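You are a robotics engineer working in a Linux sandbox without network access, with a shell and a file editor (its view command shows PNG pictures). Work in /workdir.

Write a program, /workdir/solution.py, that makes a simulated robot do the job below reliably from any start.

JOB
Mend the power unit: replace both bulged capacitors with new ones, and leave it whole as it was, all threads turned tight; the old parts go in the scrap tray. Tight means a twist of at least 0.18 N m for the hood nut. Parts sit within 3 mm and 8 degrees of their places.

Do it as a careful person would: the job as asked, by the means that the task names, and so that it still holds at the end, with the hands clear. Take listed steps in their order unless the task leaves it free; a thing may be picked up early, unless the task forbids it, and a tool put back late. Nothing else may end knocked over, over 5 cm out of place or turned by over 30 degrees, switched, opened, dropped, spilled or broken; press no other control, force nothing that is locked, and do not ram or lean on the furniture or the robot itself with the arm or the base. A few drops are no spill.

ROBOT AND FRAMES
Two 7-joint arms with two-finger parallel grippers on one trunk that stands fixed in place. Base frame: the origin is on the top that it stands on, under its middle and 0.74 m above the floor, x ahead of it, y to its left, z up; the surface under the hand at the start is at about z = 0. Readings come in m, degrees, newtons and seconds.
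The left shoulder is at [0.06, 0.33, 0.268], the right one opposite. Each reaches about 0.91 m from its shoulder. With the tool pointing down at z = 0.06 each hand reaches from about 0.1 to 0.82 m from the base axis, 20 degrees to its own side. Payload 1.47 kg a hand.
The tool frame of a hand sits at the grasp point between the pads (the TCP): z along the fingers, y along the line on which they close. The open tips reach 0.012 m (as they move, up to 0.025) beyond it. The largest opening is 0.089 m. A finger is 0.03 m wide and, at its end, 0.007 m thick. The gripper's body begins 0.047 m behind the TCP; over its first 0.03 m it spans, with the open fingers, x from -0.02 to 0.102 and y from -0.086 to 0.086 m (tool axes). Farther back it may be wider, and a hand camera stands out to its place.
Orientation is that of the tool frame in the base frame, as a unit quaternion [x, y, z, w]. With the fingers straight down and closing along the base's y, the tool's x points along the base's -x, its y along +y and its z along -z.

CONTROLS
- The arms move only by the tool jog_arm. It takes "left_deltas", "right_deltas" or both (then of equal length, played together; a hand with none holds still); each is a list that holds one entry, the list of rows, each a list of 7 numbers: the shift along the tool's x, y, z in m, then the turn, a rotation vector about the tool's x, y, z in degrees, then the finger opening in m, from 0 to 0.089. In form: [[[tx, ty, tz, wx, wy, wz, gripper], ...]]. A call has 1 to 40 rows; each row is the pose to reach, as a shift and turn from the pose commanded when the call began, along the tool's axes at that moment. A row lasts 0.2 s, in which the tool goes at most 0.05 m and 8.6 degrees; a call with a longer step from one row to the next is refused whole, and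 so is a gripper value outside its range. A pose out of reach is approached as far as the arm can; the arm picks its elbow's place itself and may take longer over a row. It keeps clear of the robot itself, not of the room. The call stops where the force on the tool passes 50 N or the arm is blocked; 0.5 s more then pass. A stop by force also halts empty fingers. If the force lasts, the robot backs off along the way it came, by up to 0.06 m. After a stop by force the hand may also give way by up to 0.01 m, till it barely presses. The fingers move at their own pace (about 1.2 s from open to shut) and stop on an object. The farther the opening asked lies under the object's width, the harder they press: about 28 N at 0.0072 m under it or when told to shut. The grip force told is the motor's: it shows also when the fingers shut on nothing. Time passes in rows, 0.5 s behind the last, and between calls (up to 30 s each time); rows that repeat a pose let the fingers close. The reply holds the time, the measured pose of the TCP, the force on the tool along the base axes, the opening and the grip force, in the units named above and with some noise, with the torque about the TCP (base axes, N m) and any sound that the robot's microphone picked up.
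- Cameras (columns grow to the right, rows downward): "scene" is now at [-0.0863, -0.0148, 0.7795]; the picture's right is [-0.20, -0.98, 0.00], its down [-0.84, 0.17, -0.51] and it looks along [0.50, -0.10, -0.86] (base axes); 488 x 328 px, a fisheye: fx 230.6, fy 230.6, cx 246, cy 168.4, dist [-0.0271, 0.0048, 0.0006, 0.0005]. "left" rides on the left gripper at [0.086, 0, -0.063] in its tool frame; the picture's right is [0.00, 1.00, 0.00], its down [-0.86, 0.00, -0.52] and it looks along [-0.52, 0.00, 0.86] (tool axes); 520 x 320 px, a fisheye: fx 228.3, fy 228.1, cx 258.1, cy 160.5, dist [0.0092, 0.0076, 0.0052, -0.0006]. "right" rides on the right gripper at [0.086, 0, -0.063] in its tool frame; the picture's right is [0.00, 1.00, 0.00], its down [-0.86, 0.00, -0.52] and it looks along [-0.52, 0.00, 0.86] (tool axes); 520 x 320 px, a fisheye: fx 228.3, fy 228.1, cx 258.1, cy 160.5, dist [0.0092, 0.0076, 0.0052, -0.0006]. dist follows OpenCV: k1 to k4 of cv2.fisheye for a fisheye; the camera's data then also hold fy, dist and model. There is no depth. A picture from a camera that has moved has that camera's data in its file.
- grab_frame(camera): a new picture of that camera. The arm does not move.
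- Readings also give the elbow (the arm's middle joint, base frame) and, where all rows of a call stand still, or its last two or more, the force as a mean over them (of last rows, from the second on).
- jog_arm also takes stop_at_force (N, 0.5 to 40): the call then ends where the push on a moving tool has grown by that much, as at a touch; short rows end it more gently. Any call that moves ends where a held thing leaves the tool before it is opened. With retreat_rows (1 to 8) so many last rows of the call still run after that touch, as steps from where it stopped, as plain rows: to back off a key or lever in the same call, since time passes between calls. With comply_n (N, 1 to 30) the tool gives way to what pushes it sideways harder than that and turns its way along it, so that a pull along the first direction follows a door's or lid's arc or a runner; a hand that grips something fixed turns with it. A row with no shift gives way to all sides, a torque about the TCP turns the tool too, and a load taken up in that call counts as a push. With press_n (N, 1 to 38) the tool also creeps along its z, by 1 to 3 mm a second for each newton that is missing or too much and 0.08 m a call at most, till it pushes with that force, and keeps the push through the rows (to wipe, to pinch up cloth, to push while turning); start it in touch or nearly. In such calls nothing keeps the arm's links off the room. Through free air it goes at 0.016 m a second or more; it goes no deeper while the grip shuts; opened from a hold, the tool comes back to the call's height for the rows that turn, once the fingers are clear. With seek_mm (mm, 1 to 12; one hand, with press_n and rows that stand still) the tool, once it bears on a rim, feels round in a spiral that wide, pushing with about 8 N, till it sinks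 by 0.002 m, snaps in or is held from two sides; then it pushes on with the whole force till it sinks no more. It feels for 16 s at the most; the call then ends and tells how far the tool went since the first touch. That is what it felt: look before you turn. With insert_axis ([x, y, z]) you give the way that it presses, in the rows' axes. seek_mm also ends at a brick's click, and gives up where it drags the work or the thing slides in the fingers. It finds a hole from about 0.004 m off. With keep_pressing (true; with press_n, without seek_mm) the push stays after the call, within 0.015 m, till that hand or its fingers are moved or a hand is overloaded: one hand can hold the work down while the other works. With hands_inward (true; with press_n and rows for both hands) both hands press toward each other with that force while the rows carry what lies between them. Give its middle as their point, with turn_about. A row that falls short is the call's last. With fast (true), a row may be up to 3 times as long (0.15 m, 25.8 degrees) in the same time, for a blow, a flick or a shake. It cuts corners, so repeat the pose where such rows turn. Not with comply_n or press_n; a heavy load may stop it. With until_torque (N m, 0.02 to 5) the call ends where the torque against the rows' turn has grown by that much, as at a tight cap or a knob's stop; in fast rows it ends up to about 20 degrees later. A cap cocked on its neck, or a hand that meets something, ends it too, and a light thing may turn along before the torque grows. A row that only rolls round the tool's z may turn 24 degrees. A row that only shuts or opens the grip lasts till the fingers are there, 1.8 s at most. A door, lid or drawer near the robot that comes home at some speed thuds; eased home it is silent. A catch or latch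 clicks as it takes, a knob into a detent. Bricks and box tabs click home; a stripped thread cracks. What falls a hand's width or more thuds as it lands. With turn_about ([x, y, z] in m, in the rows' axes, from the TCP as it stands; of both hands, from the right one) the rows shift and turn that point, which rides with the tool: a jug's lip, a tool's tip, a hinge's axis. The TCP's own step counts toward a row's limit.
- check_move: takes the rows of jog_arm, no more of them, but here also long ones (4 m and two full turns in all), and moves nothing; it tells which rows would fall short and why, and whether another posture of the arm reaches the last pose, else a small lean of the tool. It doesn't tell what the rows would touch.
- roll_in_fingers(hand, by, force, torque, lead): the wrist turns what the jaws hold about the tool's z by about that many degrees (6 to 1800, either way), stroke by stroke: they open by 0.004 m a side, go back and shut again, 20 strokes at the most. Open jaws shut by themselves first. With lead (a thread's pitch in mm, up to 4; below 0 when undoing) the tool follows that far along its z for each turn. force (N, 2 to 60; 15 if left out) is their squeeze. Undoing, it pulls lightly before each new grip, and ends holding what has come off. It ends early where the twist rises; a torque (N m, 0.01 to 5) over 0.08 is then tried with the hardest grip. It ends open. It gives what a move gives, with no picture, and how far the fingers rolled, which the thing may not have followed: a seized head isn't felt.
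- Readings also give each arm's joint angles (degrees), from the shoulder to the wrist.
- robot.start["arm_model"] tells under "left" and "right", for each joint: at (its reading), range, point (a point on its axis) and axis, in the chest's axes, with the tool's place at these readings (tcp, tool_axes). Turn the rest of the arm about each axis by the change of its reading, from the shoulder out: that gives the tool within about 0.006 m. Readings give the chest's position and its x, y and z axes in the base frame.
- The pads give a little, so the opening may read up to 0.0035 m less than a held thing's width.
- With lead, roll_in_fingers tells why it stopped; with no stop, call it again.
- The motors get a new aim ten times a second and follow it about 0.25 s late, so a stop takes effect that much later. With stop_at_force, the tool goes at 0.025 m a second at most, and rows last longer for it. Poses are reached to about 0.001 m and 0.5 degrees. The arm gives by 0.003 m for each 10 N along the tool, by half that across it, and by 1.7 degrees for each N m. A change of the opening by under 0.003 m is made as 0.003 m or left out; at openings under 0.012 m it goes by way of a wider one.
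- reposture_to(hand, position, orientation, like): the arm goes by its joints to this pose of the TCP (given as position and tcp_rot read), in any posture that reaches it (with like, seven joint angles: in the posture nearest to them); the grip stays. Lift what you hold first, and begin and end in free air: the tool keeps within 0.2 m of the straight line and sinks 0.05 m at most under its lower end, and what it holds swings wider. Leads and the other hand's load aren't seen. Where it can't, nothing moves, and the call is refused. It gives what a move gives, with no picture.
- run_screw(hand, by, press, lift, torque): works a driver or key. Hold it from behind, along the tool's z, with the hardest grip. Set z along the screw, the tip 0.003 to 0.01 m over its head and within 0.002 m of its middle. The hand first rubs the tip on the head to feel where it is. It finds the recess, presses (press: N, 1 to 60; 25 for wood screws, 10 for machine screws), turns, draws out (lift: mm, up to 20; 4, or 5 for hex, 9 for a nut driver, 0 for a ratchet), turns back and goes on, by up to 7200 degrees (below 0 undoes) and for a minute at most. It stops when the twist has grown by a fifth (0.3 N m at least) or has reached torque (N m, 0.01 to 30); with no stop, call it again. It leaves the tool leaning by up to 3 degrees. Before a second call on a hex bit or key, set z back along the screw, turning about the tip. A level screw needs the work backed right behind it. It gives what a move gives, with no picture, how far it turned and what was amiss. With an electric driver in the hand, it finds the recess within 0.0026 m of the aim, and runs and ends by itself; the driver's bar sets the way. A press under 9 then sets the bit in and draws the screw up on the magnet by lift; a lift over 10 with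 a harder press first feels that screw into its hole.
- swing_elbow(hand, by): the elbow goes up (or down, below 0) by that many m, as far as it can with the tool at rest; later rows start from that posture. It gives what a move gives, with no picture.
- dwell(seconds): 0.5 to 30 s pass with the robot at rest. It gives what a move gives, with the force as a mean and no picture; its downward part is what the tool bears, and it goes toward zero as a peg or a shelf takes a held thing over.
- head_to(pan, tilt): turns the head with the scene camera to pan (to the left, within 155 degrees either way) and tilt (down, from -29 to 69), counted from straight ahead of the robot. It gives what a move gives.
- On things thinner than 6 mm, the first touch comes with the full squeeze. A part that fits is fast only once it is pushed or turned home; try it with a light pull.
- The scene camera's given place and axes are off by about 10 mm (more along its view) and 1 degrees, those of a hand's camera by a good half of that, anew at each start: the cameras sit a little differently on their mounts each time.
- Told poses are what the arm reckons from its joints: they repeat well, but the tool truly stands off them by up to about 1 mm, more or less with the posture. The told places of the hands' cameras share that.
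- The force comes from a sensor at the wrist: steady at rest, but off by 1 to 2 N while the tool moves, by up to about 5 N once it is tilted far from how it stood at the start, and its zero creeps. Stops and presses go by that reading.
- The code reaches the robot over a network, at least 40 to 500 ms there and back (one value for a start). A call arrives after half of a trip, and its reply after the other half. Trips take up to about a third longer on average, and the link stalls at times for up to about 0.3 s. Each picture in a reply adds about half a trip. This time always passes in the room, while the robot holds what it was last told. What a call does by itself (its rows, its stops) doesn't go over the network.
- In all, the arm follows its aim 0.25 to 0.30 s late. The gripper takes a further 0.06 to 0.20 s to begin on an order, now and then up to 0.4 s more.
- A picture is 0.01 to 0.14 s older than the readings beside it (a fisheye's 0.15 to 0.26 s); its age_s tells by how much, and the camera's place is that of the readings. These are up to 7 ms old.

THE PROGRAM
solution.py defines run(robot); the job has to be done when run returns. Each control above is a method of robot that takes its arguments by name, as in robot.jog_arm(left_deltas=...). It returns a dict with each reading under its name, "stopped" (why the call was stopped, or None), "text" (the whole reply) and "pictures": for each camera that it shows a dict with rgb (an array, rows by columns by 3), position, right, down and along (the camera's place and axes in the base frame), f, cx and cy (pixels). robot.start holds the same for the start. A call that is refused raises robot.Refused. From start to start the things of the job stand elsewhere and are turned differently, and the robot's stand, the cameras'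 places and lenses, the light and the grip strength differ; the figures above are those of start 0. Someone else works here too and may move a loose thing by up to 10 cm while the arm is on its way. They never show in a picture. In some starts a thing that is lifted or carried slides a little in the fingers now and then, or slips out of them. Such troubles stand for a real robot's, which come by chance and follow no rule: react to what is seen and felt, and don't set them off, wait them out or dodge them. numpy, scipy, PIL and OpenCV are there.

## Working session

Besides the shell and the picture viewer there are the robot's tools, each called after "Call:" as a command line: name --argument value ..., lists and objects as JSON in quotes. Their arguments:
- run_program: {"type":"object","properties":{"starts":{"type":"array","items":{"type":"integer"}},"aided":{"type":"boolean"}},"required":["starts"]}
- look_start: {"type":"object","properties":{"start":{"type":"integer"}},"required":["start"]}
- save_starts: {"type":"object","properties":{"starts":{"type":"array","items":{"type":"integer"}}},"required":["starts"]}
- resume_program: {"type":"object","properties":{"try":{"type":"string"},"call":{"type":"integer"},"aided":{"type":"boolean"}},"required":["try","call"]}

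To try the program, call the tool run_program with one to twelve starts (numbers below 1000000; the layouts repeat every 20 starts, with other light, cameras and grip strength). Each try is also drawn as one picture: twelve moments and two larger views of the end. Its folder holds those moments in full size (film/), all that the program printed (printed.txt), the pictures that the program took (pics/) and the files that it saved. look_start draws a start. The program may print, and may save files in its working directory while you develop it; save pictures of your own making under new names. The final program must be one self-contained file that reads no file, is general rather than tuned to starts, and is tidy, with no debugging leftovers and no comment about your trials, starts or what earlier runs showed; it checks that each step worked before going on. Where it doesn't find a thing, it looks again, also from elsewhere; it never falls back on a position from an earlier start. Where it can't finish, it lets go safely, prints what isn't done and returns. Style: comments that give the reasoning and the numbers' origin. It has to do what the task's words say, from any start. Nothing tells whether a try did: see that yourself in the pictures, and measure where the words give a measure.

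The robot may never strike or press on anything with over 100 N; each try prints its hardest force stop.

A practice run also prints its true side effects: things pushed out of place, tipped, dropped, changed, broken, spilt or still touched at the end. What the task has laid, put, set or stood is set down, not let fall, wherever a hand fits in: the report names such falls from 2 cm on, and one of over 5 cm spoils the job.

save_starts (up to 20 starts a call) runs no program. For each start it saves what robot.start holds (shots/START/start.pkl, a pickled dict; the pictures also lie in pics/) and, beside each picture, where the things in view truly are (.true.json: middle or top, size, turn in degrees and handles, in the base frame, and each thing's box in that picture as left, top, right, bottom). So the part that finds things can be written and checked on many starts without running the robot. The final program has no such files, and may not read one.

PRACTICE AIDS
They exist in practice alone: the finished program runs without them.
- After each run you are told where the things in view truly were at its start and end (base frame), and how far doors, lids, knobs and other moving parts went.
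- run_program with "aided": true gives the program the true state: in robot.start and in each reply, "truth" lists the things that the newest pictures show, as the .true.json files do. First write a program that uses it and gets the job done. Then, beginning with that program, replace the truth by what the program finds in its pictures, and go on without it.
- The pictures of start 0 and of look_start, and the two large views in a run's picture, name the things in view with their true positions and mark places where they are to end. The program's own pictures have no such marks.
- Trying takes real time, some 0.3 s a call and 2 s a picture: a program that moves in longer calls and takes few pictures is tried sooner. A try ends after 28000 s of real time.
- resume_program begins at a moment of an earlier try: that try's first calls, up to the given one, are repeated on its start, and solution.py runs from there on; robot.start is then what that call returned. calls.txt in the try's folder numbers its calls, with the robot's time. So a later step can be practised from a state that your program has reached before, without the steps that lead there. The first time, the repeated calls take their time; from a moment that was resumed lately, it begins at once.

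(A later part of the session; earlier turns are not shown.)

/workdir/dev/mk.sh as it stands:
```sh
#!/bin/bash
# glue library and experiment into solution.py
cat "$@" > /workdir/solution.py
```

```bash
                room = roomiest(side_grasps(Pose(cap.p + shift, cap.R), yaw, 0, [0]), blocks)[0]
                spare = clearance(body + shift, blocks)
                moves.append((min(way - clearance(body, blocks), 0) * 3 + room + min(spare, 0.018) / 5 - length / 100, shift))
        shift = max(moves, key=lambda move: move[0])[1]
        self.note('drag', shift * 1000)
        stance = Stance(cap.p + [0, 0, 0.011 + REACH_OF_TIPS], yaw)
        self.travel(raised(stance, 0.012), 0.012, exact=True)
        if arm.feel(raised(stance, -0.004), 3, stride=0.002):
            arm.play(arm.line(arm.aim, arm.aim._replace(p=arm.aim.p + shift), 0.012, 0.003), press_n=5)
            arm.aim = arm.aim._replace(p=arm.pose.p)
        arm.go(raised(arm.aim, 0.04))
        return cap.p + shift

    def get_spare(self):
        """Ends with a new capacitor held from above, its stripe towards the camera."""
        arm, near = self.arm, None
        for _ in range(8):
            self.find_tray()
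            cap, views, others = self.find_spare(self.unit([-0.08, -0.225, HOLDER_Z]) if near is None else near)
            blocks, near = self.blocks() + others, None
            if cap.R[2, 2] > 0.7:
                held = self.take_standing(cap, views)
                if self.hole_under(cap) and abs(wrap(yaw_in_hand(held) - 180)) < 10:
                    return held
                self.stand_in_holder(held, blocks)
                continue
            # Taken with the hand leaning 20 degrees towards its top, it stands with the hand at 70.
            towards, pitch = heading(cap.R[:, 2]), np.degrees(np.arcsin(cap.R[2, 2]))
            yaw = arm.easy_yaw(cap.p, towards + 180)
            if yaw is not None:
                room, stance, opening = roomiest(side_grasps(cap, yaw, pitch - 20, (0.006, 0.011, 0.003)), blocks)
                if room > 0.002 and arm.reaches(Stance(at_height(cap.p, TRAVEL_Z), yaw), raised(stance, 0.05), stance):
                    self.stand_in_holder(self.take_lying(cap, stance, opening), blocks)
                    continue
            room, stance, opening = roomiest(side_grasps(cap, arm.easy_yaw(cap.p, towards, 180), 0.0, (0, 0.008, -0.008)), blocks)
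            if room > 0.002:
                spot = self.free_spot(self.unit @ level([-0.135, -0.08], MAT_Z, 0), 0.035, 0.04)
                self.lay_aside(self.take_lying(cap, stance, opening), spot)
                near = spot.p + [0, 0, CAP_R]
            else:
                near = self.drag_clear(cap, blocks)
        raise Trouble('no spare capacitor could be stood up')

    def push_home(self, stance):
        arm = self.arm
        arm.feel(raised(stance, 0.004), 3, stride=0.0015)
        self.note('touch', (arm.pose.p - stance.p) * 1000, arm.force)
        arm.press(20, 1.6)
        self.note('pushed', (arm.pose.p - stance.p) * 1000, arm.force)
        return arm.pose.p[2] - stance.p[2] < 0.002

    def install_cap(self, y):
        self.sight_unit()
        held = self.get_spare()
        seat = self.socket(y)
        self.recheck(HELD_CAP, held, self.look())
        yaw = self.arm.easy_yaw(self.unit.p, (self.unit @ seat).yaw - yaw_in_hand(held))
        self.travel(raised(stance_for(held, self.unit(seat.p), yaw), 0.06), over=0.155)
        self.mate(HELD_CAP, held, seat, yaw, PIN_H, self.push_home)
        self.release(0.035, 0.04)
        self.filled.add(y)
        view = self.look()
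        match = fit([view], CAP, self.unit @ seat, rise=0.004)
        self.note('new', match.quality, (self.unit.local(match.pose.p) - seat.p) * 1000, match.pose.yaw - self.unit.yaw)

    # ------------------------------------------------------------------------ all of it

    def park_right_arm(self):
        """Out to its own side, turning with the shoulder so that the wrist stays as it is."""
        arm = Arm(self.robot, 'right')
        up = Stance(np.array([0.3, arm.aim.p[1], 0.36]), arm.aim.yaw)
        arm.go(arm.aim._replace(p=at_height(arm.aim.p, 0.36)), up, Stance(np.array([0.2, -0.6, 0.36]), arm.aim.yaw - 90))

    def steps(self):
        yield 'clear the right arm away', self.park_right_arm, ()
        yield 'find the unit', self.find_unit, ()
        for stud, x in zip(STUDS, (-0.055, 0.045)):
            yield 'undo the nuts', self.undo_nut, (stud, (x, 0.335))
        yield 'take the hood off', self.take_off, (HOOD_PART, (-0.005, 0.205), 0.066, 0.117)
        yield 'take the clamp bar off', self.take_off, (BAR_PART, (-0.005, 0.298), 0.016, 0.11)
        yield 'tell the bulged capacitors', self.tell, ()
        for k in range(2):
            yield 'scrap the bulged capacitors', lambda k: self.remove_cap(self.bulged[k]), (k,)
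        for k in range(2):
            yield 'fit the new capacitors', lambda k: self.install_cap(self.bulged[k]), (k,)
        yield 'put the clamp bar back', self.put_back, (BAR_PART,)
        yield 'put the hood back', self.put_back, (HOOD_PART,)
        for stud in STUDS:
            yield 'put the nuts on', self.refit_nut, (stud,)
            yield 'tighten the nuts', self.tighten, (stud,)

    def tell(self):
        self.bulged = self.find_bulged()
        self.find_tray()


E
python3 - <<'E'
s=open('/workdir/src/s3_arm.py').read()
s=s.replace('''# Where the tool is:''','''class Moved(Trouble):
    """The unit is not where it was."""


# Where the tool is:''').replace("self.line(self.aim, goal, opening) * 1 +","self.line(self.aim, goal, opening) +")
open('/workdir/src/s3_arm.py','w').write(s)
E
cat > hooks.py <<'E'
# ---------------------------------------------------------------------------- DEV HOOKS
import sys, pickle, base64, zlib, traceback, time
np.set_printoptions(suppress=True, linewidth=250, precision=2)
def _f(x):
    if isinstance(x, (float, np.floating)): return f'{x:.4g}' if abs(x) < 0.1 else f'{x:.2f}'
    if isinstance(x, dict): return '{' + ', '.join(f'{k}: {_f(v)}' for k, v in x.items()) + '}'
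    if isinstance(x, (list, tuple)): return '(' + ', '.join(_f(v) for v in x) + ')'
    return str(x)
class Spy:
    def __init__(s, robot, n0=0):
        s._r, s.start, s.Refused, s.n, s.t, s.truth, s.seen = robot, robot.start, robot.Refused, n0, 0, None, {}
    def __getattr__(s, name):
        def call(**kw):
            r = getattr(s._r, name)(**kw); s.n += 1
            s.t = r.get('time_s', s.t)
            if r.get('truth'): s.truth = r['truth']
            side = 'right' if 'right_deltas' in kw else 'left'
            opt = {k: v for k, v in kw.items() if not k.endswith('deltas')}
            extra = [l for l in r['text'].split('\n') if not l.startswith(('left_', 'right_', 'time_s', 'chest', 'head pan', 'stopped', 'taken', 'truth'))]
            if name == 'check_move': print(f'  [{s.n}] check', r['text'][:150].replace('\n', ' '))
            elif name == 'grab_frame': print(f'  [{s.n}] t={s.t} pic')
            else:
                R = Rotation.from_quat(r[side + '_tcp_rot']).as_matrix()
                rows = len(kw[side + '_deltas'][0]) if side + '_deltas' in kw else ''
                print(f"  [{s.n}] t={s.t} {side[0]}{rows} {opt or ''} p={np.round(np.array(r[side+'_position'])*1000,1)} yaw={heading(R[:,1])-90:.1f} lean={np.degrees(np.arctan2(R[2,0],-R[2,2])):.1f} F={r[side+'_contact_force']} Tz={r[side+'_wrist_torque'][2]} w={r[side+'_gripper_width']} q={np.round(r[side+'_joint angles']).astype(int)} {'STOP ' + str(r['stopped'])[:90] if r['stopped'] else ''}", *[e[:160] for e in extra])
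            sys.stdout.flush()
            return r
        return call
Job.note = lambda self, *w: print('*', *[_f(x) for x in w])
_look, _views = Job.look, []
def _spied_look(self):
    v = _look(self)
    _views.append(dict(n=self.robot.n, tool=(v.tool.p, v.tool.R), mount=(self.mount.p, self.mount.R), truth=self.robot.truth,
                       unit=self.unit and (self.unit.p, self.unit.R), w=self.arm.width))
    pickle.dump(_views, open('views.pkl', 'wb'))
    return v
Job.look = _spied_look
def _pack(x):
    if isinstance(x, Pose): return ('@P', x.p.tolist(), x.R.tolist())
    if isinstance(x, Stance): return ('@S', x.p.tolist(), float(x.yaw), float(x.lean))
    if isinstance(x, np.ndarray): return ('@A', x.tolist())
    if isinstance(x, np.generic): return x.item()
    if isinstance(x, dict): return {k: _pack(v) for k, v in x.items()}
    if isinstance(x, list): return [_pack(v) for v in x]
    return x
def _unpack(x):
    if isinstance(x, tuple) and x and x[0] == '@P': return Pose(x[1], np.array(x[2]))
    if isinstance(x, tuple) and x and x[0] == '@S': return Stance(np.array(x[1]), x[2], x[3])
    if isinstance(x, tuple) and x and x[0] == '@A': return np.array(x[1])
    if isinstance(x, dict): return {k: _unpack(v) for k, v in x.items()}
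    if isinstance(x, list): return [_unpack(v) for v in x]
    return x
def checkpoint(job, k):
    st = dict(step=k, n=job.robot.n, job=_pack({a: b for a, b in job.__dict__.items() if a not in ('robot', 'arm')}),
              arm=_pack({a: getattr(job.arm, a) for a in ('aim', 'opening', 'holding')}))
    open('states.txt', 'a').write(repr(st) + '\n')
def restore(robot, st):
    job = Job.__new__(Job); job.robot = robot; job.arm = Arm(robot, 'left')
    job.__dict__.update(_unpack(st['job'])); job.arm.__dict__.update(_unpack(st['arm']))
    return job
STATE = None
def dev_run(robot, body):
    out = sys.stdout; sys.stdout = open('log.txt', 'w'); msg = 'END ok'
    spy = Spy(robot, STATE['n'] if STATE else 0)
    try:
        body(restore(spy, STATE) if STATE else Job(spy))
    except Exception as e:
        traceback.print_exc(file=sys.stdout); msg = f'END {type(e).__name__} {e}'[:200]
    print(msg, spy.t); sys.stdout.close(); sys.stdout = out
    print(msg, spy.t, [l.strip()[:70] for l in open('log.txt') if l[0] not in ' *=ET'][:6])
def do_steps(job, first=0, last=99):
    for k, (name, step, args) in enumerate(job.steps()):
        if k < (STATE['step'] if STATE else first) or k > last: continue
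        print('==', k, name, job.robot.t); checkpoint(job, k)
        job.attempt(step, *args)
    checkpoint(job, last + 1)
E
cat > /workdir/mk.sh <<'E'
#!/bin/bash
# usage: mk.sh driver.py [run step]
cd /workdir/src
cat s1_base.py s2_vision.py s3_arm.py s4_hand.py s5_job.py hooks.py "$1" > ../solution.py
if [ -n "$2" ]; then
  L=$(grep "^{'step': $3," ../runs/$2/states.txt | tail -1); echo "STATE = $L" >> ../solution.py; echo "$L" | cut -c1-30
fi
python3 -c "import ast;ast.parse(open('/workdir/solution.py').read())"
E
chmod +x /workdir/mk.sh
cat > d_spare.py <<'E'
def body(job):
    do_steps(job, 0, 1)
    _ub = unit_blocks
    job.blocks = lambda b=job.blocks: b() + [Block(job.unit @ Pose([0, 0, 0.09]), 0.063, 0.114)]
    held = job.get_spare()
    job.recheck(HELD_CAP, held, job.look())
    job.arm.go(raised(job.arm.aim, 0.03))
    job.recheck(HELD_CAP, held, job.look())
def run(robot): dev_run(robot, body)
E
cat > d_all.py <<'E'
def run(robot): dev_run(robot, do_steps)
E
cat > d_open.py <<'E'
def run(robot): dev_run(robot, lambda job: do_steps(job, 0, 8))
E
../mk.sh d_spare.py; python3 -m pyflakes ../solution.py 2>/dev/null | head; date
```

```text
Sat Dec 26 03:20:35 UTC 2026
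```

Call:
run_program --starts '[42,43,55]' --aided true

```text
start 42: the program ran to its end; ended at 16 s after 3 calls; force stops 0; side effects: none; picture: runs/011_start42/film.png
truly, at the start (base frame, m): vented hood middle [0.399, 0.1, 0.062], turned -90.0 degrees; capacitor middle [0.244, -0.046, 0.02], turned 2.0 degrees; capacitor middle [0.373, -0.139, 0.02], turned -28.0 degrees; hood nut middle [0.399, 0.198, 0.083], turned -90.0 degrees; hood nut middle [0.399, 0.002, 0.083], turned -90.0 degrees; scrap top [0.325, -0.244, 0.012], turned -7.0 degrees; scrap tray middle [0.325, -0.244, 0.02], turned -7.0 degrees; power unit middle [0.399, 0.1, 0.05], turned -90.0 degrees; power job board middle [0.474, 0.1, 0.012], turned -90.0 degrees; power unit leaflet middle [0.635, 0.1, 0.141], turned -90.0 degrees
truly, at the end (base frame, m): vented hood middle [0.399, 0.1, 0.062], turned -90.0 degrees; capacitor middle [0.244, -0.046, 0.02], turned 2.0 degrees; capacitor middle [0.373, -0.139, 0.02], turned -28.0 degrees; hood nut middle [0.399, 0.198, 0.083], turned -90.0 degrees; hood nut middle [0.399, 0.002, 0.083], turned -90.0 degrees; scrap top [0.325, -0.244, 0.012], turned -7.0 degrees; power unit middle [0.399, 0.1, 0.05], turned -90.0 degrees; power job board middle [0.474, 0.1, 0.012], turned -90.0 degrees; power unit leaflet middle [0.635, 0.1, 0.141], turned -90.0 degrees; pocket torch middle [0.085, -0.585, 0.048], turned -86.0 degrees; screen cloth middle [0.293, -0.686, 0.02], its own corners [[0.177, -0.641, 0.001], [0.224, -0.76, 0.001], [0.358, -0.703, 0.001], [0.304, -0.585, 0.001]], 20% lying open; valve carton middle [0.015, -0.585, 0.038], turned -86.0 degrees; scrap tray middle [0.325, -0.244, 0.02], turned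 -7.0 degrees; caddy leaflet middle [0.529, -0.55, 0.133], turned -90.0 degrees
END KeyError 'left_position' 15.2 ["KeyError: 'left_position'"]

start 43: the program ran to its end; ended at 16 s after 3 calls; force stops 0; side effects: none; picture: runs/011_start43/film.png
truly, at the start (base frame, m): vented hood middle [0.399, 0.1, 0.062], turned -90.0 degrees; capacitor middle [0.25, -0.004, 0.02], turned -162.0 degrees; capacitor middle [0.356, -0.242, 0.02], turned 90.0 degrees; hood nut middle [0.399, 0.198, 0.083], turned -90.0 degrees; hood nut middle [0.399, 0.002, 0.083], turned -90.0 degrees; scrap top [0.434, -0.135, 0.012], turned -90.0 degrees; scrap tray middle [0.434, -0.135, 0.02], turned -90.0 degrees; power unit middle [0.399, 0.1, 0.05], turned -90.0 degrees; power unit leaflet middle [0.635, 0.1, 0.141], turned -90.0 degrees; power job board middle [0.474, 0.1, 0.012], turned -90.0 degrees
truly, at the end (base frame, m): vented hood middle [0.399, 0.1, 0.062], turned -90.0 degrees; capacitor middle [0.25, -0.004, 0.02], turned -162.0 degrees; capacitor middle [0.356, -0.242, 0.02], turned 90.0 degrees; hood nut middle [0.399, 0.198, 0.083], turned -90.0 degrees; hood nut middle [0.399, 0.002, 0.083], turned -90.0 degrees; scrap top [0.434, -0.135, 0.012], turned -90.0 degrees; power unit middle [0.399, 0.1, 0.05], turned -90.0 degrees; power job board middle [0.474, 0.1, 0.012], turned -90.0 degrees; power unit leaflet middle [0.635, 0.1, 0.141], turned -90.0 degrees; scrap tray middle [0.434, -0.135, 0.02], turned -90.0 degrees; pocket torch middle [0.085, -0.585, 0.048], turned -86.0 degrees; screen cloth middle [0.293, -0.686, 0.02], its own corners [[0.177, -0.641, 0.001], [0.224, -0.76, 0.001], [0.358, -0.703, 0.001], [0.304, -0.585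, 0.001]], 20% lying open; valve carton middle [0.015, -0.585, 0.038], turned -86.0 degrees; caddy leaflet middle [0.529, -0.55, 0.133], turned -90.0 degrees
END KeyError 'left_position' 15.4 ["KeyError: 'left_position'"]

start 55: the program ran to its end; ended at 13 s after 3 calls; force stops 0; side effects: none; picture: runs/011_start55/film.png
truly, at the start (base frame, m): vented hood middle [0.399, 0.1, 0.062], turned -90.0 degrees; capacitor middle [0.282, -0.115, 0.02], turned 5.0 degrees; capacitor middle [0.357, -0.21, 0.02], turned -52.0 degrees; hood nut middle [0.399, 0.198, 0.083], turned -90.0 degrees; hood nut middle [0.399, 0.002, 0.083], turned -90.0 degrees; scrap top [0.434, -0.135, 0.012], turned -90.0 degrees; scrap tray middle [0.434, -0.135, 0.02], turned -90.0 degrees; power unit middle [0.399, 0.1, 0.05], turned -90.0 degrees; power unit leaflet middle [0.635, 0.1, 0.141], turned -90.0 degrees; power job board middle [0.474, 0.1, 0.012], turned -90.0 degrees
truly, at the end (base frame, m): vented hood middle [0.399, 0.1, 0.062], turned -90.0 degrees; capacitor middle [0.282, -0.115, 0.02], turned 5.0 degrees; capacitor middle [0.357, -0.21, 0.02], turned -52.0 degrees; hood nut middle [0.399, 0.198, 0.083], turned -90.0 degrees; hood nut middle [0.399, 0.002, 0.083], turned -90.0 degrees; scrap top [0.434, -0.135, 0.012], turned -90.0 degrees; power unit middle [0.399, 0.1, 0.05], turned -90.0 degrees; power job board middle [0.474, 0.1, 0.012], turned -90.0 degrees; power unit leaflet middle [0.635, 0.1, 0.141], turned -90.0 degrees; scrap tray middle [0.434, -0.135, 0.02], turned -90.0 degrees; pocket torch middle [0.085, -0.585, 0.048], turned -86.0 degrees; screen cloth middle [0.293, -0.686, 0.02], its own corners [[0.177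, -0.641, 0.001], [0.224, -0.76, 0.001], [0.358, -0.703, 0.001], [0.304, -0.585, 0.001]], 20% lying open; valve carton middle [0.015, -0.585, 0.038], turned -86.0 degrees; caddy leaflet middle [0.529, -0.55, 0.133], turned -90.0 degrees
END KeyError 'left_position' 12.4 ["KeyError: 'left_position'"]
```

```bash
cd /workdir; ls; ls src; cat mk.sh; cat src/s1_base.py src/s3_arm.py
```

```text
dev
mk.sh
pics
runs
shots
solution.py
src
start0
view
d_all.py
d_open.py
d_spare.py
hooks.py
s1_base.py
s2_vision.py
s3_arm.py
s4_hand.py
s5_job.py
#!/bin/bash
# usage: mk.sh driver.py [run step]
cd /workdir/src
cat s1_base.py s2_vision.py s3_arm.py s4_hand.py s5_job.py hooks.py "$1" > ../solution.py
if [ -n "$2" ]; then
  L=$(grep "^{'step': $3," ../runs/$2/states.txt | tail -1); echo "STATE = $L" >> ../solution.py; echo "$L" | cut -c1-30
fi
python3 -c "import ast;ast.parse(open('/workdir/solution.py').read())"
"""Mend the power unit: swap its two bulged capacitors for the spares and close it again.

The left hand does the work and its camera does the seeing.  Lengths are in m, angles in
degrees, forces in N.  Sizes of parts were measured in rectified pictures and by touch.
"""
from collections import namedtuple

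import cv2
import numpy as np
from scipy.optimize import least_squares
from scipy.spatial.transform import Rotation

# ---------------------------------------------------------------------------- the parts

MAT_Z = 0.008                    # top of the job board; the table round it is at 0
BOARD_Z = 0.026                  # circuit board, on which the capacitors and the hood stand
BAR_Z = 0.075                    # top of the clamp bar in its place
HOOD_Z = 0.077                   # top of the hood in its place
STUD_Z = 0.092                   # tips of the two studs
HOLDER_Z = 0.024                 # top of the wooden holder for spares
TRAY_Z, TRAY_FLOOR_Z = 0.032, 0.012
STUDS = (0.098, -0.098)          # along the unit from its middle, like the sockets
SOCKETS = (-0.066, -0.022, 0.022, 0.066)
HOLES = (-0.035, 0.035)          # along the holder from its middle
CAP_R, CAP_H, PIN_H = 0.0125, 0.040, 0.007
STRIPE = 32.0                    # the pale polarity stripe spans this angle to either side
NUT_R, NUT_H, PITCH = 0.013, 0.013, 0.001
BAR_H, HOOD_H, HANDLE_H = 0.008, 0.051, 0.020


# ---------------------------------------------------------------------------- geometry

def turn(axis, degrees):
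    return Rotation.from_euler(axis, degrees, degrees=True).as_matrix()


def wrap(degrees, period=360):
    return (degrees + period / 2) % period - period / 2


def heading(vector):
    return np.degrees(np.arctan2(vector[1], vector[0]))


def apart(a, b):
    """Distance on the level."""
    return np.hypot(a[0] - b[0], a[1] - b[1])


def at_height(point, z):
    return np.array([point[0], point[1], z])


class Pose:
    """A place and an orientation; calling it takes local points to the outer frame."""

    def __init__(self, p=(0, 0, 0), R=np.eye(3)):
        self.p, self.R = np.array(p, float), R

    def __call__(self, points):
        return self.p + np.asarray(points, float) @ self.R.T

    def __matmul__(self, other):
        return Pose(self(other.p), self.R @ other.R)

    def local(self, points):
        return (np.asarray(points, float) - self.p) @ self.R

    def inverse(self):
        return Pose(-self.p @ self.R, self.R.T)

    def nudged(self, step):
        """Shifted by step[:3] in the outer frame, turned by step[3:] about its own axes."""
        return Pose(self.p + step[:3], self.R @ Rotation.from_rotvec(step[3:], degrees=True).as_matrix())

    @property
    def yaw(self):
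        return heading(self.R[:, 0])


def level(point, z, yaw):
    return Pose(at_height(point, z), turn('z', yaw))


# ---------------------------------------------------------------------------- moving

class Trouble(Exception):
    """A step did not work; it may be worth another try."""


class Dropped(Trouble):
    """What the fingers held is no longer between them."""


class Moved(Trouble):
    """The unit is not where it was."""


# Where the tool is: at yaw 0 the camera is on the robot's side; a positive lean tips the
# camera's side up.  The yaw is never wrapped, for the wrist cannot turn all the way round.
Stance = namedtuple('Stance', 'p yaw lean', defaults=(0.0,))
REACH_OF_TIPS = 0.025            # beyond the grasp point, at the openings used here
WRIST_RANGE = 156.0              # of the last joint's 175: nearer its end the elbow swings away


def tool_pose(stance):
    return Pose(stance.p, turn('z', stance.yaw) @ turn('y', stance.lean) @ np.diag([-1.0, 1.0, -1.0]))


def raised(stance, by):
    return stance._replace(p=stance.p + [0, 0, by])


def between(a, b, share):
    return Stance(*(u + share * (v - u) for u, v in zip(a, b)))


class Arm:
    """One arm, moved along straight lines between stances."""

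    def __init__(self, robot, side):
        self.robot, self.side = robot, side
        self.shoulder = np.array([0.06, 0.33 if side == 'left' else -0.33, 0.268])
        self.read(robot.start)
        self.aim = self.measured(0.0)
        self.opening = min(self.width, 0.089)
        self.holding = None      # width of the thing in the fingers

    def read(self, reply):
        def reading(name):
            return np.array(reply[f'{self.side}_{name}'], float)

        self.pose = Pose(reading('position'), Rotation.from_quat(reading('tcp_rot')).as_matrix())
        self.force, self.torque = reading('contact_force'), reading('wrist_torque')
        self.width, self.wrist = float(reading('gripper_width')), reading('joint angles')[6]
        self.text = reply['text']

    def measured(self, near_yaw):
        R = self.pose.R
        yaw = near_yaw + wrap(heading(R[:, 1]) - 90 - near_yaw)
        return Stance(self.pose.p, yaw, np.degrees(np.arctan2(R[2, 0], -R[2, 2])))

    def middle_yaw(self, point):
        """The yaw at which the left wrist would be in the middle of its range above point."""
        swing = wrap(heading(point - self.shoulder) - heading(self.aim.p - self.shoulder))
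        return self.aim.yaw - self.wrist + swing

    def easy_yaw(self, point, yaw, period=360):
        """The like of yaw that is nearest the middle of the wrist's range; None if too far."""
        middle = self.middle_yaw(point)
        offset = wrap(yaw - middle, period)
        return middle + offset if abs(offset) <= WRIST_RANGE else None

    def deltas(self, rows):
        """jog_arm's argument for (stance, opening) rows."""
        start, table = tool_pose(self.aim), []
        for stance, opening in rows:
            step = start.inverse() @ tool_pose(stance)
            spin = Rotation.from_matrix(step.R).as_rotvec(degrees=True)
            if stance.lean == self.aim.lean == 0:                       # a plain roll may pass 180
                spin = [0, 0, self.aim.yaw - stance.yaw]
            table.append([float(value) for value in (*step.p, *spin, opening)])
        return {f'{self.side}_deltas': [table]}

    def line(self, start, goal, opening, stride=0.045, twist=23.9):
        """Rows from start to goal, each within jog_arm's limits."""
        length, yaw, lean = np.linalg.norm(goal.p - start.p), goal.yaw - start.yaw, goal.lean - start.lean
        if start.lean or goal.lean or length > 0.005:
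            twist = min(twist, 8.4)
        count = int(np.ceil(max(length / stride, np.hypot(yaw, lean) / twist, 1) - 1e-9))
        return [(between(start, goal, k / count), opening) for k in range(1, count)] + [(goal, opening)]

    def play(self, rows, **options):
        """Runs the rows; returns whether they were stopped on the way."""
        while rows:
            # A turn with a lean is written as one rotation vector, so it has to stay under 180.
            count = next((k for k, (stance, _) in enumerate(rows[:40]) if k and (stance.lean or self.aim.lean)
                          and abs(stance.yaw - self.aim.yaw) + abs(stance.lean - self.aim.lean) > 170), 40)
            batch, rows = rows[:count], rows[count:]
            reply = self.robot.jog_arm(**self.deltas(batch), **options)
            self.read(reply)
            if reply['stopped']:
                path = [(self.aim, self.opening)] + batch
                passed = [(between(a, b, share), opening) for (a, _), (b, opening) in zip(path, path[1:])
                          for share in np.linspace(0, 1, 21)]
                self.aim, self.opening = min(passed, key=lambda row: np.hypot(*self.error(row[0]) * [1000, 1]))
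            else:
                self.aim, self.opening = batch[-1]
            if self.holding and self.opening == 0 and self.width < self.holding - 0.006:
                self.holding = None
                raise Dropped('the part slipped out of the fingers')
            if reply['stopped']:
                return True
        return False

    def error(self, stance):
        """How far the tool is from the stance: (m, degrees)."""
        spin = Rotation.from_matrix(self.pose.R.T @ tool_pose(stance).R).magnitude()
        return np.array([np.linalg.norm(self.pose.p - stance.p), np.degrees(spin)])

    def go(self, *stances, opening=None, exact=False):
        """Through free air by way of the stances.  exact: correct what is left over 0.35 mm."""
        opening = self.opening if opening is None else opening
        goal, rows = stances[-1], []
        for start, end in zip((self.aim,) + stances, stances):
            rows += self.line(start, end, opening)
        if self.play(rows + rows[-1:]):                                 # the last row twice, to come to rest
            raise Trouble('the hand was stopped on its way')
        for _ in range(3 if exact else 1):
            distance, angle = self.error(goal)
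            if distance < (0.00035 if exact else 0.0015) and angle < 0.8:
                return
            self.aim = self.measured(goal.yaw) if angle >= 0.8 else self.aim._replace(p=self.pose.p)
            if distance > 0.012 or angle > 5:
                raise Trouble('the hand fell short of its goal')
            self.play(self.line(self.aim, goal, opening) + [(goal, opening)])

    def feel(self, goal, force, stride=0.005):
        """Slowly to the goal; returns whether a push of that force ended the move first."""
        return self.play(self.line(self.aim, goal, self.opening, stride), stop_at_force=force)

    def press(self, force, seconds):
        """Pushes along the tool with a steady force."""
        self.play([(self.aim, self.opening)] * round(seconds / 0.2), press_n=force)
        self.aim = self.aim._replace(p=at_height(self.aim.p, self.pose.p[2]))

    def fingers(self, opening):
        self.holding = None
        self.play([(self.aim, opening)])

    def reaches(self, *stances):
        """Whether the arm can go by way of the stances without falling short."""
        rows = [(between(start, end, share), self.opening)
                for start, end in zip((self.aim,) + stances, stances) for share in (0.25, 0.5, 0.75, 1)]
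        return 'every row is in reach' in self.robot.check_move(**self.deltas(rows))['text']
```

```bash
cd /workdir; cat src/s2_vision.py
```

```text
# ---------------------------------------------------------------------------- shapes
# A shape lists the edges that an eye at a given place sees of a part, as short pieces in the
# part's own frame.  Seen from the eye, each piece has the higher "tone" on its left; the tone
# is a mix of red, green and blue that sets the part off from what lies round it.

Shape = namedtuple('Shape', 'edges tone size')
PALE, WARM, RED = (0.3, 0.4, 0.3), (0.7, 0.6, -1.0), (1.2, -1.2, 0.0)


def chop(corners, step, closed=True):
    """The line through the corners, cut into pieces no longer than step."""
    corners = np.asarray(corners, float)
    starts, ends = (corners, np.roll(corners, -1, 0)) if closed else (corners[:-1], corners[1:])
    counts = np.maximum(np.ceil(np.linalg.norm(ends - starts, axis=1) / step), 1).astype(int)
    side = np.repeat(np.arange(len(starts)), counts)
    index = np.arange(len(side)) - np.repeat(np.cumsum(counts) - counts, counts)
    shares = (index[:, None] + [0, 1]) / counts[side, None]
    return starts[side, None] + shares[..., None] * (ends - starts)[side, None]


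def circle(radius, z, y=0.0, count=24):
    angles = np.arange(count) * 2 * np.pi / count
    return np.column_stack([radius * np.cos(angles), y + radius * np.sin(angles), np.full(count, z)])


def rectangle(half_x, half_y, z, x=0.0, y=0.0):
    return np.array([[x + half_x, y + half_y, z], [x - half_x, y + half_y, z],
                     [x - half_x, y - half_y, z], [x + half_x, y - half_y, z]])


def silhouette(top, depth, eye, step):
    """Outline, as the eye sees it, of the convex prism that reaches depth below the face top."""
    corners = np.vstack([top, top - [0, 0, depth]])
    ahead = corners.mean(0) - eye
    across = np.cross(ahead, np.eye(3)[np.argmin(np.abs(ahead))])
    seen = (corners - eye) @ np.column_stack([across, np.cross(across, ahead), ahead])
    flat = (seen[:, :2] / seen[:, 2:] * 1000).astype(np.float32)
    return chop(corners[cv2.convexHull(flat, returnPoints=False).ravel()], step)


def sunk(pieces):
    """The same edges with the lower tone inside: a hole, a slot or a dark body."""
    return pieces[:, ::-1]


# Four groups of eight vent slots; the origin is the middle of the hood's top.
VENTS = np.vstack([sunk(chop(rectangle(0.0212, 0.0012, 0, x, y + 0.00636 * (k - 3.5)), 0.011))
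                   for x in (-0.0288, 0.0288) for y in (-0.0617, 0.0617) for k in range(8)])


def hood_edges(eye):
    return np.vstack([VENTS, chop(rectangle(0.063, 0.114, 0), 0.012)])


def board_edges(eye):
    return chop(rectangle(0.057, 0.108, 0), 0.005)


def bar_edges(eye):
    parts = [silhouette(rectangle(0.008, 0.107, 0), BAR_H, eye, 0.004)]
    for y in STUDS:
        # One sees through a hole between the near half of its top rim and the far half of
        # its lower rim, but only when looking down steeply.
        towards = eye - [0, y, 0]
        if np.hypot(*towards[:2]) < 0.6 * towards[2]:
            for z, side in ((0, 1), (-BAR_H, -1)):
                rim = chop(circle(0.004, z, y, 16), 0.004)
                parts.append(sunk(rim[side * (rim.mean(1) - [0, y, z]) @ towards > 0]))
    return np.vstack(parts)


def nut_edges(eye):
    disc = silhouette(circle(NUT_R, 0), 0.0102, eye, 0.004)             # the collar below is hidden
    return np.vstack([disc, sunk(chop(circle(0.0026, 0, count=8), 0.004))])


def holder_edges(eye):
    body = silhouette(rectangle(0.018, 0.053, 0), HOLDER_Z - MAT_Z, eye, 0.004)
    return np.vstack([body] + [sunk(chop(circle(0.00825, 0, y, 16), 0.004)) for y in HOLES])


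def tray_edges(eye):
    rim = np.vstack([circle(0.010, 0, count=12) + corner for corner in rectangle(0.038, 0.055, 0)])
    return silhouette(rim, TRAY_Z - MAT_Z, eye, 0.006)


def cap_marks(eye):
    """The pale stripe (towards x) and the bare top (towards z); the origin is the body's middle."""
    angles = np.radians(np.linspace(-STRIPE, STRIPE, 5))
    arc = np.column_stack([CAP_R * np.cos(angles), CAP_R * np.sin(angles), np.full(5, 0.0012 - CAP_H / 2)])
    stripe = chop(np.vstack([arc, arc[::-1] * [1, 1, -1]]), 0.004)
    middles = stripe.mean(1)
    sight = (eye - middles) / np.linalg.norm(eye - middles, axis=1, keepdims=True)
    parts = [stripe[(middles * sight)[:, :2].sum(1) > 0.2 * CAP_R]]
    if eye[2] - CAP_H / 2 > 0.35 * np.linalg.norm(eye):
        parts.append(chop(circle(0.01065, CAP_H / 2), 0.004))
    return np.vstack(parts)


def cap_edges(eye):
    body = sunk(silhouette(circle(0.0123, CAP_H / 2), CAP_H, eye, 0.004))
    middles = body.mean(1)
    on_stripe = np.abs(heading(middles.T)) < STRIPE + 10
    return np.vstack([body[~on_stripe], cap_marks(eye)])


HOOD = Shape(hood_edges, PALE, 0.135)
BOARD = Shape(board_edges, WARM, 0.125)
BAR = Shape(bar_edges, RED, 0.112)
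NUT = Shape(nut_edges, WARM, 0.028)
HOLDER = Shape(holder_edges, WARM, 0.070)
TRAY = Shape(tray_edges, WARM, 0.100)
CAP = Shape(cap_edges, PALE, 0.040)
HELD_CAP = Shape(cap_marks, PALE, 0.040)       # the dark fingers hide the body's outline


def lying(towards, roll=0):
    """A capacitor on its side, its top pointing to the given heading; stripe up at roll 0."""
    return turn('z', towards + 180) @ turn('y', -90) @ turn('z', roll)


# ---------------------------------------------------------------------------- seeing

Match = namedtuple('Match', 'pose quality evidence')
FAINT = 0.04                     # tone step per pixel, over brightness, that is half an edge


def sample(image, pixels):
    """Values of the image between its pixels; zero outside it."""
    flat = np.asarray(pixels, np.float32).reshape(-1, pixels.shape[-2], 2)
    values = cv2.remap(image, flat, None, cv2.INTER_CUBIC)
    return values.reshape(pixels.shape[:-1] + image.shape[2:])


def slopes(rgb, tone):
    """Gradient of a tone, relative to the brightness there so that shade does not matter."""
    smooth = cv2.GaussianBlur(rgb, (0, 0), 0.7)
    plane = smooth @ np.float32(tone)
    light = cv2.GaussianBlur(rgb.max(2), (0, 0), 3) + 12
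    return np.dstack([cv2.Sobel(plane, cv2.CV_32F, 1, 0), cv2.Sobel(plane, cv2.CV_32F, 0, 1)]) / (8 * light[..., None])


def saturate(gradient):
    """Keeps an edge's direction and caps its strength, so that no one edge outvotes the rest."""
    return gradient / np.sqrt((gradient ** 2).sum(-1, keepdims=True) + FAINT ** 2)


class View:
    """One picture of the hand's fisheye camera, with the tool's pose when it was taken."""

    def __init__(self, picture, tool, mount):
        self.lens, self.rgb = picture, picture['rgb'].astype(np.float32)
        self.tool, self.eye = tool, tool @ mount
        self.gradients = {}

    def pixels(self, points):
        ray = self.eye.local(points)
        radius = np.hypot(ray[..., 0], ray[..., 1]) + 1e-12
        angle = np.arctan2(radius, ray[..., 2])
        scale = angle * np.polyval([*self.lens['dist'][::-1], 1], angle ** 2) / radius
        return ray[..., :2] * scale[..., None] * [self.lens['f'], self.lens['fy']] + [self.lens['cx'], self.lens['cy']]

    def shows(self, points):
        pixels = self.pixels(points)
        return np.all((pixels > 4) & (pixels < np.subtract(self.rgb.shape[1::-1], 5)), -1)

    def colours(self, points):
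        return sample(self.rgb, self.pixels(points))

    def gradient(self, tone):
        if tone not in self.gradients:
            self.gradients[tone] = slopes(self.rgb, tone)
        return self.gradients[tone]

    def plan(self, centre, half, step):
        """The level plane through centre as seen from above: x to the right, y upward."""
        offsets = np.arange(-half, half + 1) * step
        x, y = np.meshgrid(offsets, -offsets)
        return self.colours(centre + np.dstack([x, y, 0 * x]))


def left_normals(ends):
    """Normals, as long as the pieces, of pieces given in picture coordinates (rows downward)."""
    run = ends[:, 1] - ends[:, 0]
    return np.column_stack([run[:, 1], -run[:, 0]])


def search(view, shape, centre, reach, turns):
    """Slides the shape's edges over the level plane through centre, in each of the turns.

    Returns the placements within reach of centre that beat their neighbours, best first."""
    height = view.eye.p[2] - centre[2]
    step = np.linalg.norm(view.eye.p - centre) / view.lens['f']         # about one pixel
    half, slide = int(shape.size / step), int(reach / step) + 1
    field = saturate(slopes(view.plan(centre, half + slide, step), shape.tone))
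    field = cv2.GaussianBlur(field, (0, 0), 0.8)
    scores, lengths = [], []
    for R in turns:
        pose = Pose(centre, R)
        rays = pose(shape.edges(pose.local(view.eye.p))) - view.eye.p
        ends = (view.eye.p + rays * height / -rays[..., 2:] - centre)[..., :2] * [1, -1] / step
        normals = left_normals(ends)
        cells = np.clip(np.rint(ends.mean(1)).astype(int) + half, 0, 2 * half)
        kernel = np.zeros((2 * half + 1, 2 * half + 1, 2), np.float32)
        np.add.at(kernel, (cells[:, 1], cells[:, 0]), normals)
        lengths.append(np.linalg.norm(normals, axis=1).sum() + 1e-9)
        # Turns show different amounts of edge: prefer the one that explains the most of them.
        scores.append(cv2.matchTemplate(field, kernel, cv2.TM_CCORR) - np.float32(0.25 * lengths[-1]))
    best, which = np.max(scores, 0), np.argmax(scores, 0)
    rows, columns = np.nonzero(best == cv2.dilate(best, np.ones((int(0.02 / step) | 1,) * 2)))
    peaks = sorted(zip(best[rows, columns], rows, columns), reverse=True)[:4]
    return [Match(Pose(centre + np.array([column - slide, slide - row, 0]) * step, turns[which[row, column]]),
                  score / lengths[which[row, column]] + 0.25, score) for score, row, column in peaks]


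def trace(view, shape, pose, reach):
    """For each piece of edge in view, finds the steepest step of tone within reach (pixels).

    Returns the pieces' middles (own frame), normals and lengths (pixels), where along the
    normal the step lies, and how well the picture agrees with the edge as it is placed now."""
    pieces = shape.edges(pose.local(view.eye.p))
    pieces = pieces[view.shows(pose(pieces.mean(1)))]
    if not len(pieces):
        return None
    middles = pieces.mean(1)
    normals = left_normals(view.pixels(pose(pieces)))
    lengths = np.linalg.norm(normals, axis=1) + 1e-9
    normals /= lengths[:, None]
    offsets = np.arange(-reach, reach + 0.01, 0.125)
    spots = view.pixels(pose(middles))[:, None] + offsets[:, None] * normals[:, None]
    gradient = sample(view.gradient(shape.tone), spots)
    steepness = np.einsum('ijk,ik->ij', gradient, normals)
    peak = steepness.argmax(1)
    rows = np.arange(len(peak))
    agreement = np.einsum('ijk,ik->ij', saturate(gradient), normals)
    found = np.clip(agreement[rows, peak], 0, 1) * (peak > 0) * (peak < len(offsets) - 1)
    goals = (spots[rows, peak] * normals).sum(1)
    return middles, normals, lengths, goals, found, agreement[:, len(offsets) // 2]


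def fit(views, shape, guess, rise=0.0, tilt=0.0, spin=20.0):
    """Moves the guess until the shape's edges lie on those of the pictures.

    rise (m), tilt and spin (about the part's own z) say how far the guess may be off."""
    slack = np.maximum([0.01, 0.01, rise, tilt, tilt, spin], 1e-7)
    step = np.zeros(6)
    for reach in (3.0, 2.0, 1.5, 1.5):
        traces = [(view, trace(view, shape, guess.nudged(step * slack), reach)) for view in views]
        traces = [(view, found) for view, found in traces if found]

        def misfit(step):
            pose = guess.nudged(step * slack)
            return np.concatenate([step] + [((view.pixels(pose(middles)) * normals).sum(1) - goals) * found
                                            * np.sqrt(np.minimum(lengths, 6) / 2)
                                            for view, (middles, normals, lengths, goals, found, _) in traces])

        step = least_squares(misfit, step, loss='soft_l1', f_scale=0.5, max_nfev=6).x
    pose = guess.nudged(step * slack)
    traces = [found for found in (trace(view, shape, pose, 0.125) for view in views) if found]
    lengths = np.concatenate([[0]] + [found[2] for found in traces])
    agreement = np.concatenate([[0]] + [found[5] for found in traces])
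    whole = sum(np.linalg.norm(left_normals(view.pixels(pose(shape.edges(pose.local(view.eye.p))))), axis=1).sum()
                for view in views)
    # Edges outside the picture count half against the match, so that a sliver cannot pass.
    quality = lengths @ agreement / max((lengths.sum() + whole) / 2, 1)
    return Match(pose, quality, lengths @ (agreement - 0.4))


def scan(view, shape, centre, span, turns):
    """Rough placements within span of centre, best first.

    A part with some height looks different from place to place, so the area goes by tiles."""
    count = int(np.ceil(span / (1.2 * shape.size)))
    offsets = (np.arange(count) * 2 + 1 - count) * span / count
    tiles = [centre + [x, y, 0] for x in offsets for y in offsets]
    return sorted((match for tile in tiles if count == 1 or view.shows(tile)
                   for match in search(view, shape, tile, span / count, turns)), key=lambda match: -match.evidence)


def pins_show(views, cap, end):
    """How clearly thin bright lines stand out beyond one end (-1 or 1) of a lying capacitor.

    Blue is used because the pins are bright in it and the wood and the tray are not."""
    clearest = 0.0
    for view in views:
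        if end * cap.local(view.eye.p)[2] < -0.045:                     # the body hides that end
            continue
        side = np.cross(cap.R[:, 2], view.eye.p - cap.p)
        side /= np.linalg.norm(side)
        beyond = end * (CAP_H / 2 + np.linspace(0.002, 0.006, 5))
        points = cap.p + beyond[:, None, None] * cap.R[:, 2] + np.linspace(-0.009, 0.009, 37)[:, None] * side
        profile = view.colours(points)[..., 2].mean(0, keepdims=True)
        lines = cv2.morphologyEx(profile, cv2.MORPH_TOPHAT, np.ones((1, 9)))
        clearest = max(clearest, lines.max() / (profile.mean() + 12))
    return clearest


def stained(views, cap):
    """Share of a capacitor's visible skin that is brown from leaking: (top, side)."""
    top = np.vstack([circle(radius, CAP_H / 2) for radius in (0.003, 0.005, 0.007, 0.0085)])
    side = np.vstack([circle(CAP_R, z, count=48) for z in np.linspace(-0.012, 0.016, 8)])
    shares = []
    for points, normals in ((top, np.array([0, 0, 1.0])), (side, side * [1, 1, 0] / CAP_R)):
        brown = [np.zeros(1)]
        for view in views:
            sight = cap.local(view.eye.p) - points
            facing = (sight * normals).sum(1) > 0.45 * np.linalg.norm(sight, axis=1)
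            seen = cap(points[facing & view.shows(cap(points))])
            if len(seen):
                red, _, blue = view.colours(seen).T
                brown.append(red > 1.8 * blue + 8)
        shares.append(np.concatenate(brown).mean())
    return shares


def plain(view, place, half_x, half_y):
    """Whether the picture shows a level rectangle whole and without a sharp edge in it."""
    x, y = np.meshgrid(np.arange(-half_x, half_x, 0.002), np.arange(-half_y, half_y, 0.002))
    points = place(np.dstack([x, y, 0 * x]))
    if not view.shows(points).all():
        return False
    steep = [np.linalg.norm(sample(view.gradient(tone), view.pixels(points)), axis=-1) for tone in (PALE, WARM)]
    return np.count_nonzero(np.maximum(*steep) > 1.5 * FAINT) < 5


def calibrate(views, mount, hood):
    """The camera's true seat on the hand and the hood's pose, from several views of the hood.

    The told seat is off by some millimetres, more than a pin's or a stud's play.  The hood's
    vents make a sharp pattern, and only the true seat lets all views agree on where it is."""
    marks = rectangle(0.05, 0.085, 0)
    for _ in range(2):
        views = [View(view.lens, view.tool, mount) for view in views]
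        seen = []
        for view in views:
            rough = [search(view, HOOD, hood.p + [0, 0, rise], 0.025, [hood.R @ turn('z', a) for a in (-2, 0, 2)])[0]
                     for rise in (-0.008, 0, 0.008)]
            match = fit([view], HOOD, max(rough, key=lambda m: m.quality).pose, rise=0.02, tilt=3)
            if match.quality > 0.4:
                seen.append((view, view.pixels(match.pose(marks))))
        if len(seen) < 4:
            return mount, hood, np.inf

        def solution(x):
            return mount.nudged(x[:6] * np.repeat([0.001, 1], 3)), hood.nudged([x[6] / 1000, x[7] / 1000, 0, 0, 0, x[8]])

        def misfit(x):
            seat, place = solution(x)
            for view, _ in seen:
                view.eye = view.tool @ seat
            return np.concatenate([(view.pixels(place(marks)) - pixels).ravel() for view, pixels in seen])

        result = least_squares(misfit, np.zeros(9), loss='soft_l1', f_scale=0.5)
        mount, hood = solution(result.x)
    return mount, hood, np.sqrt(np.mean(result.fun ** 2))
```

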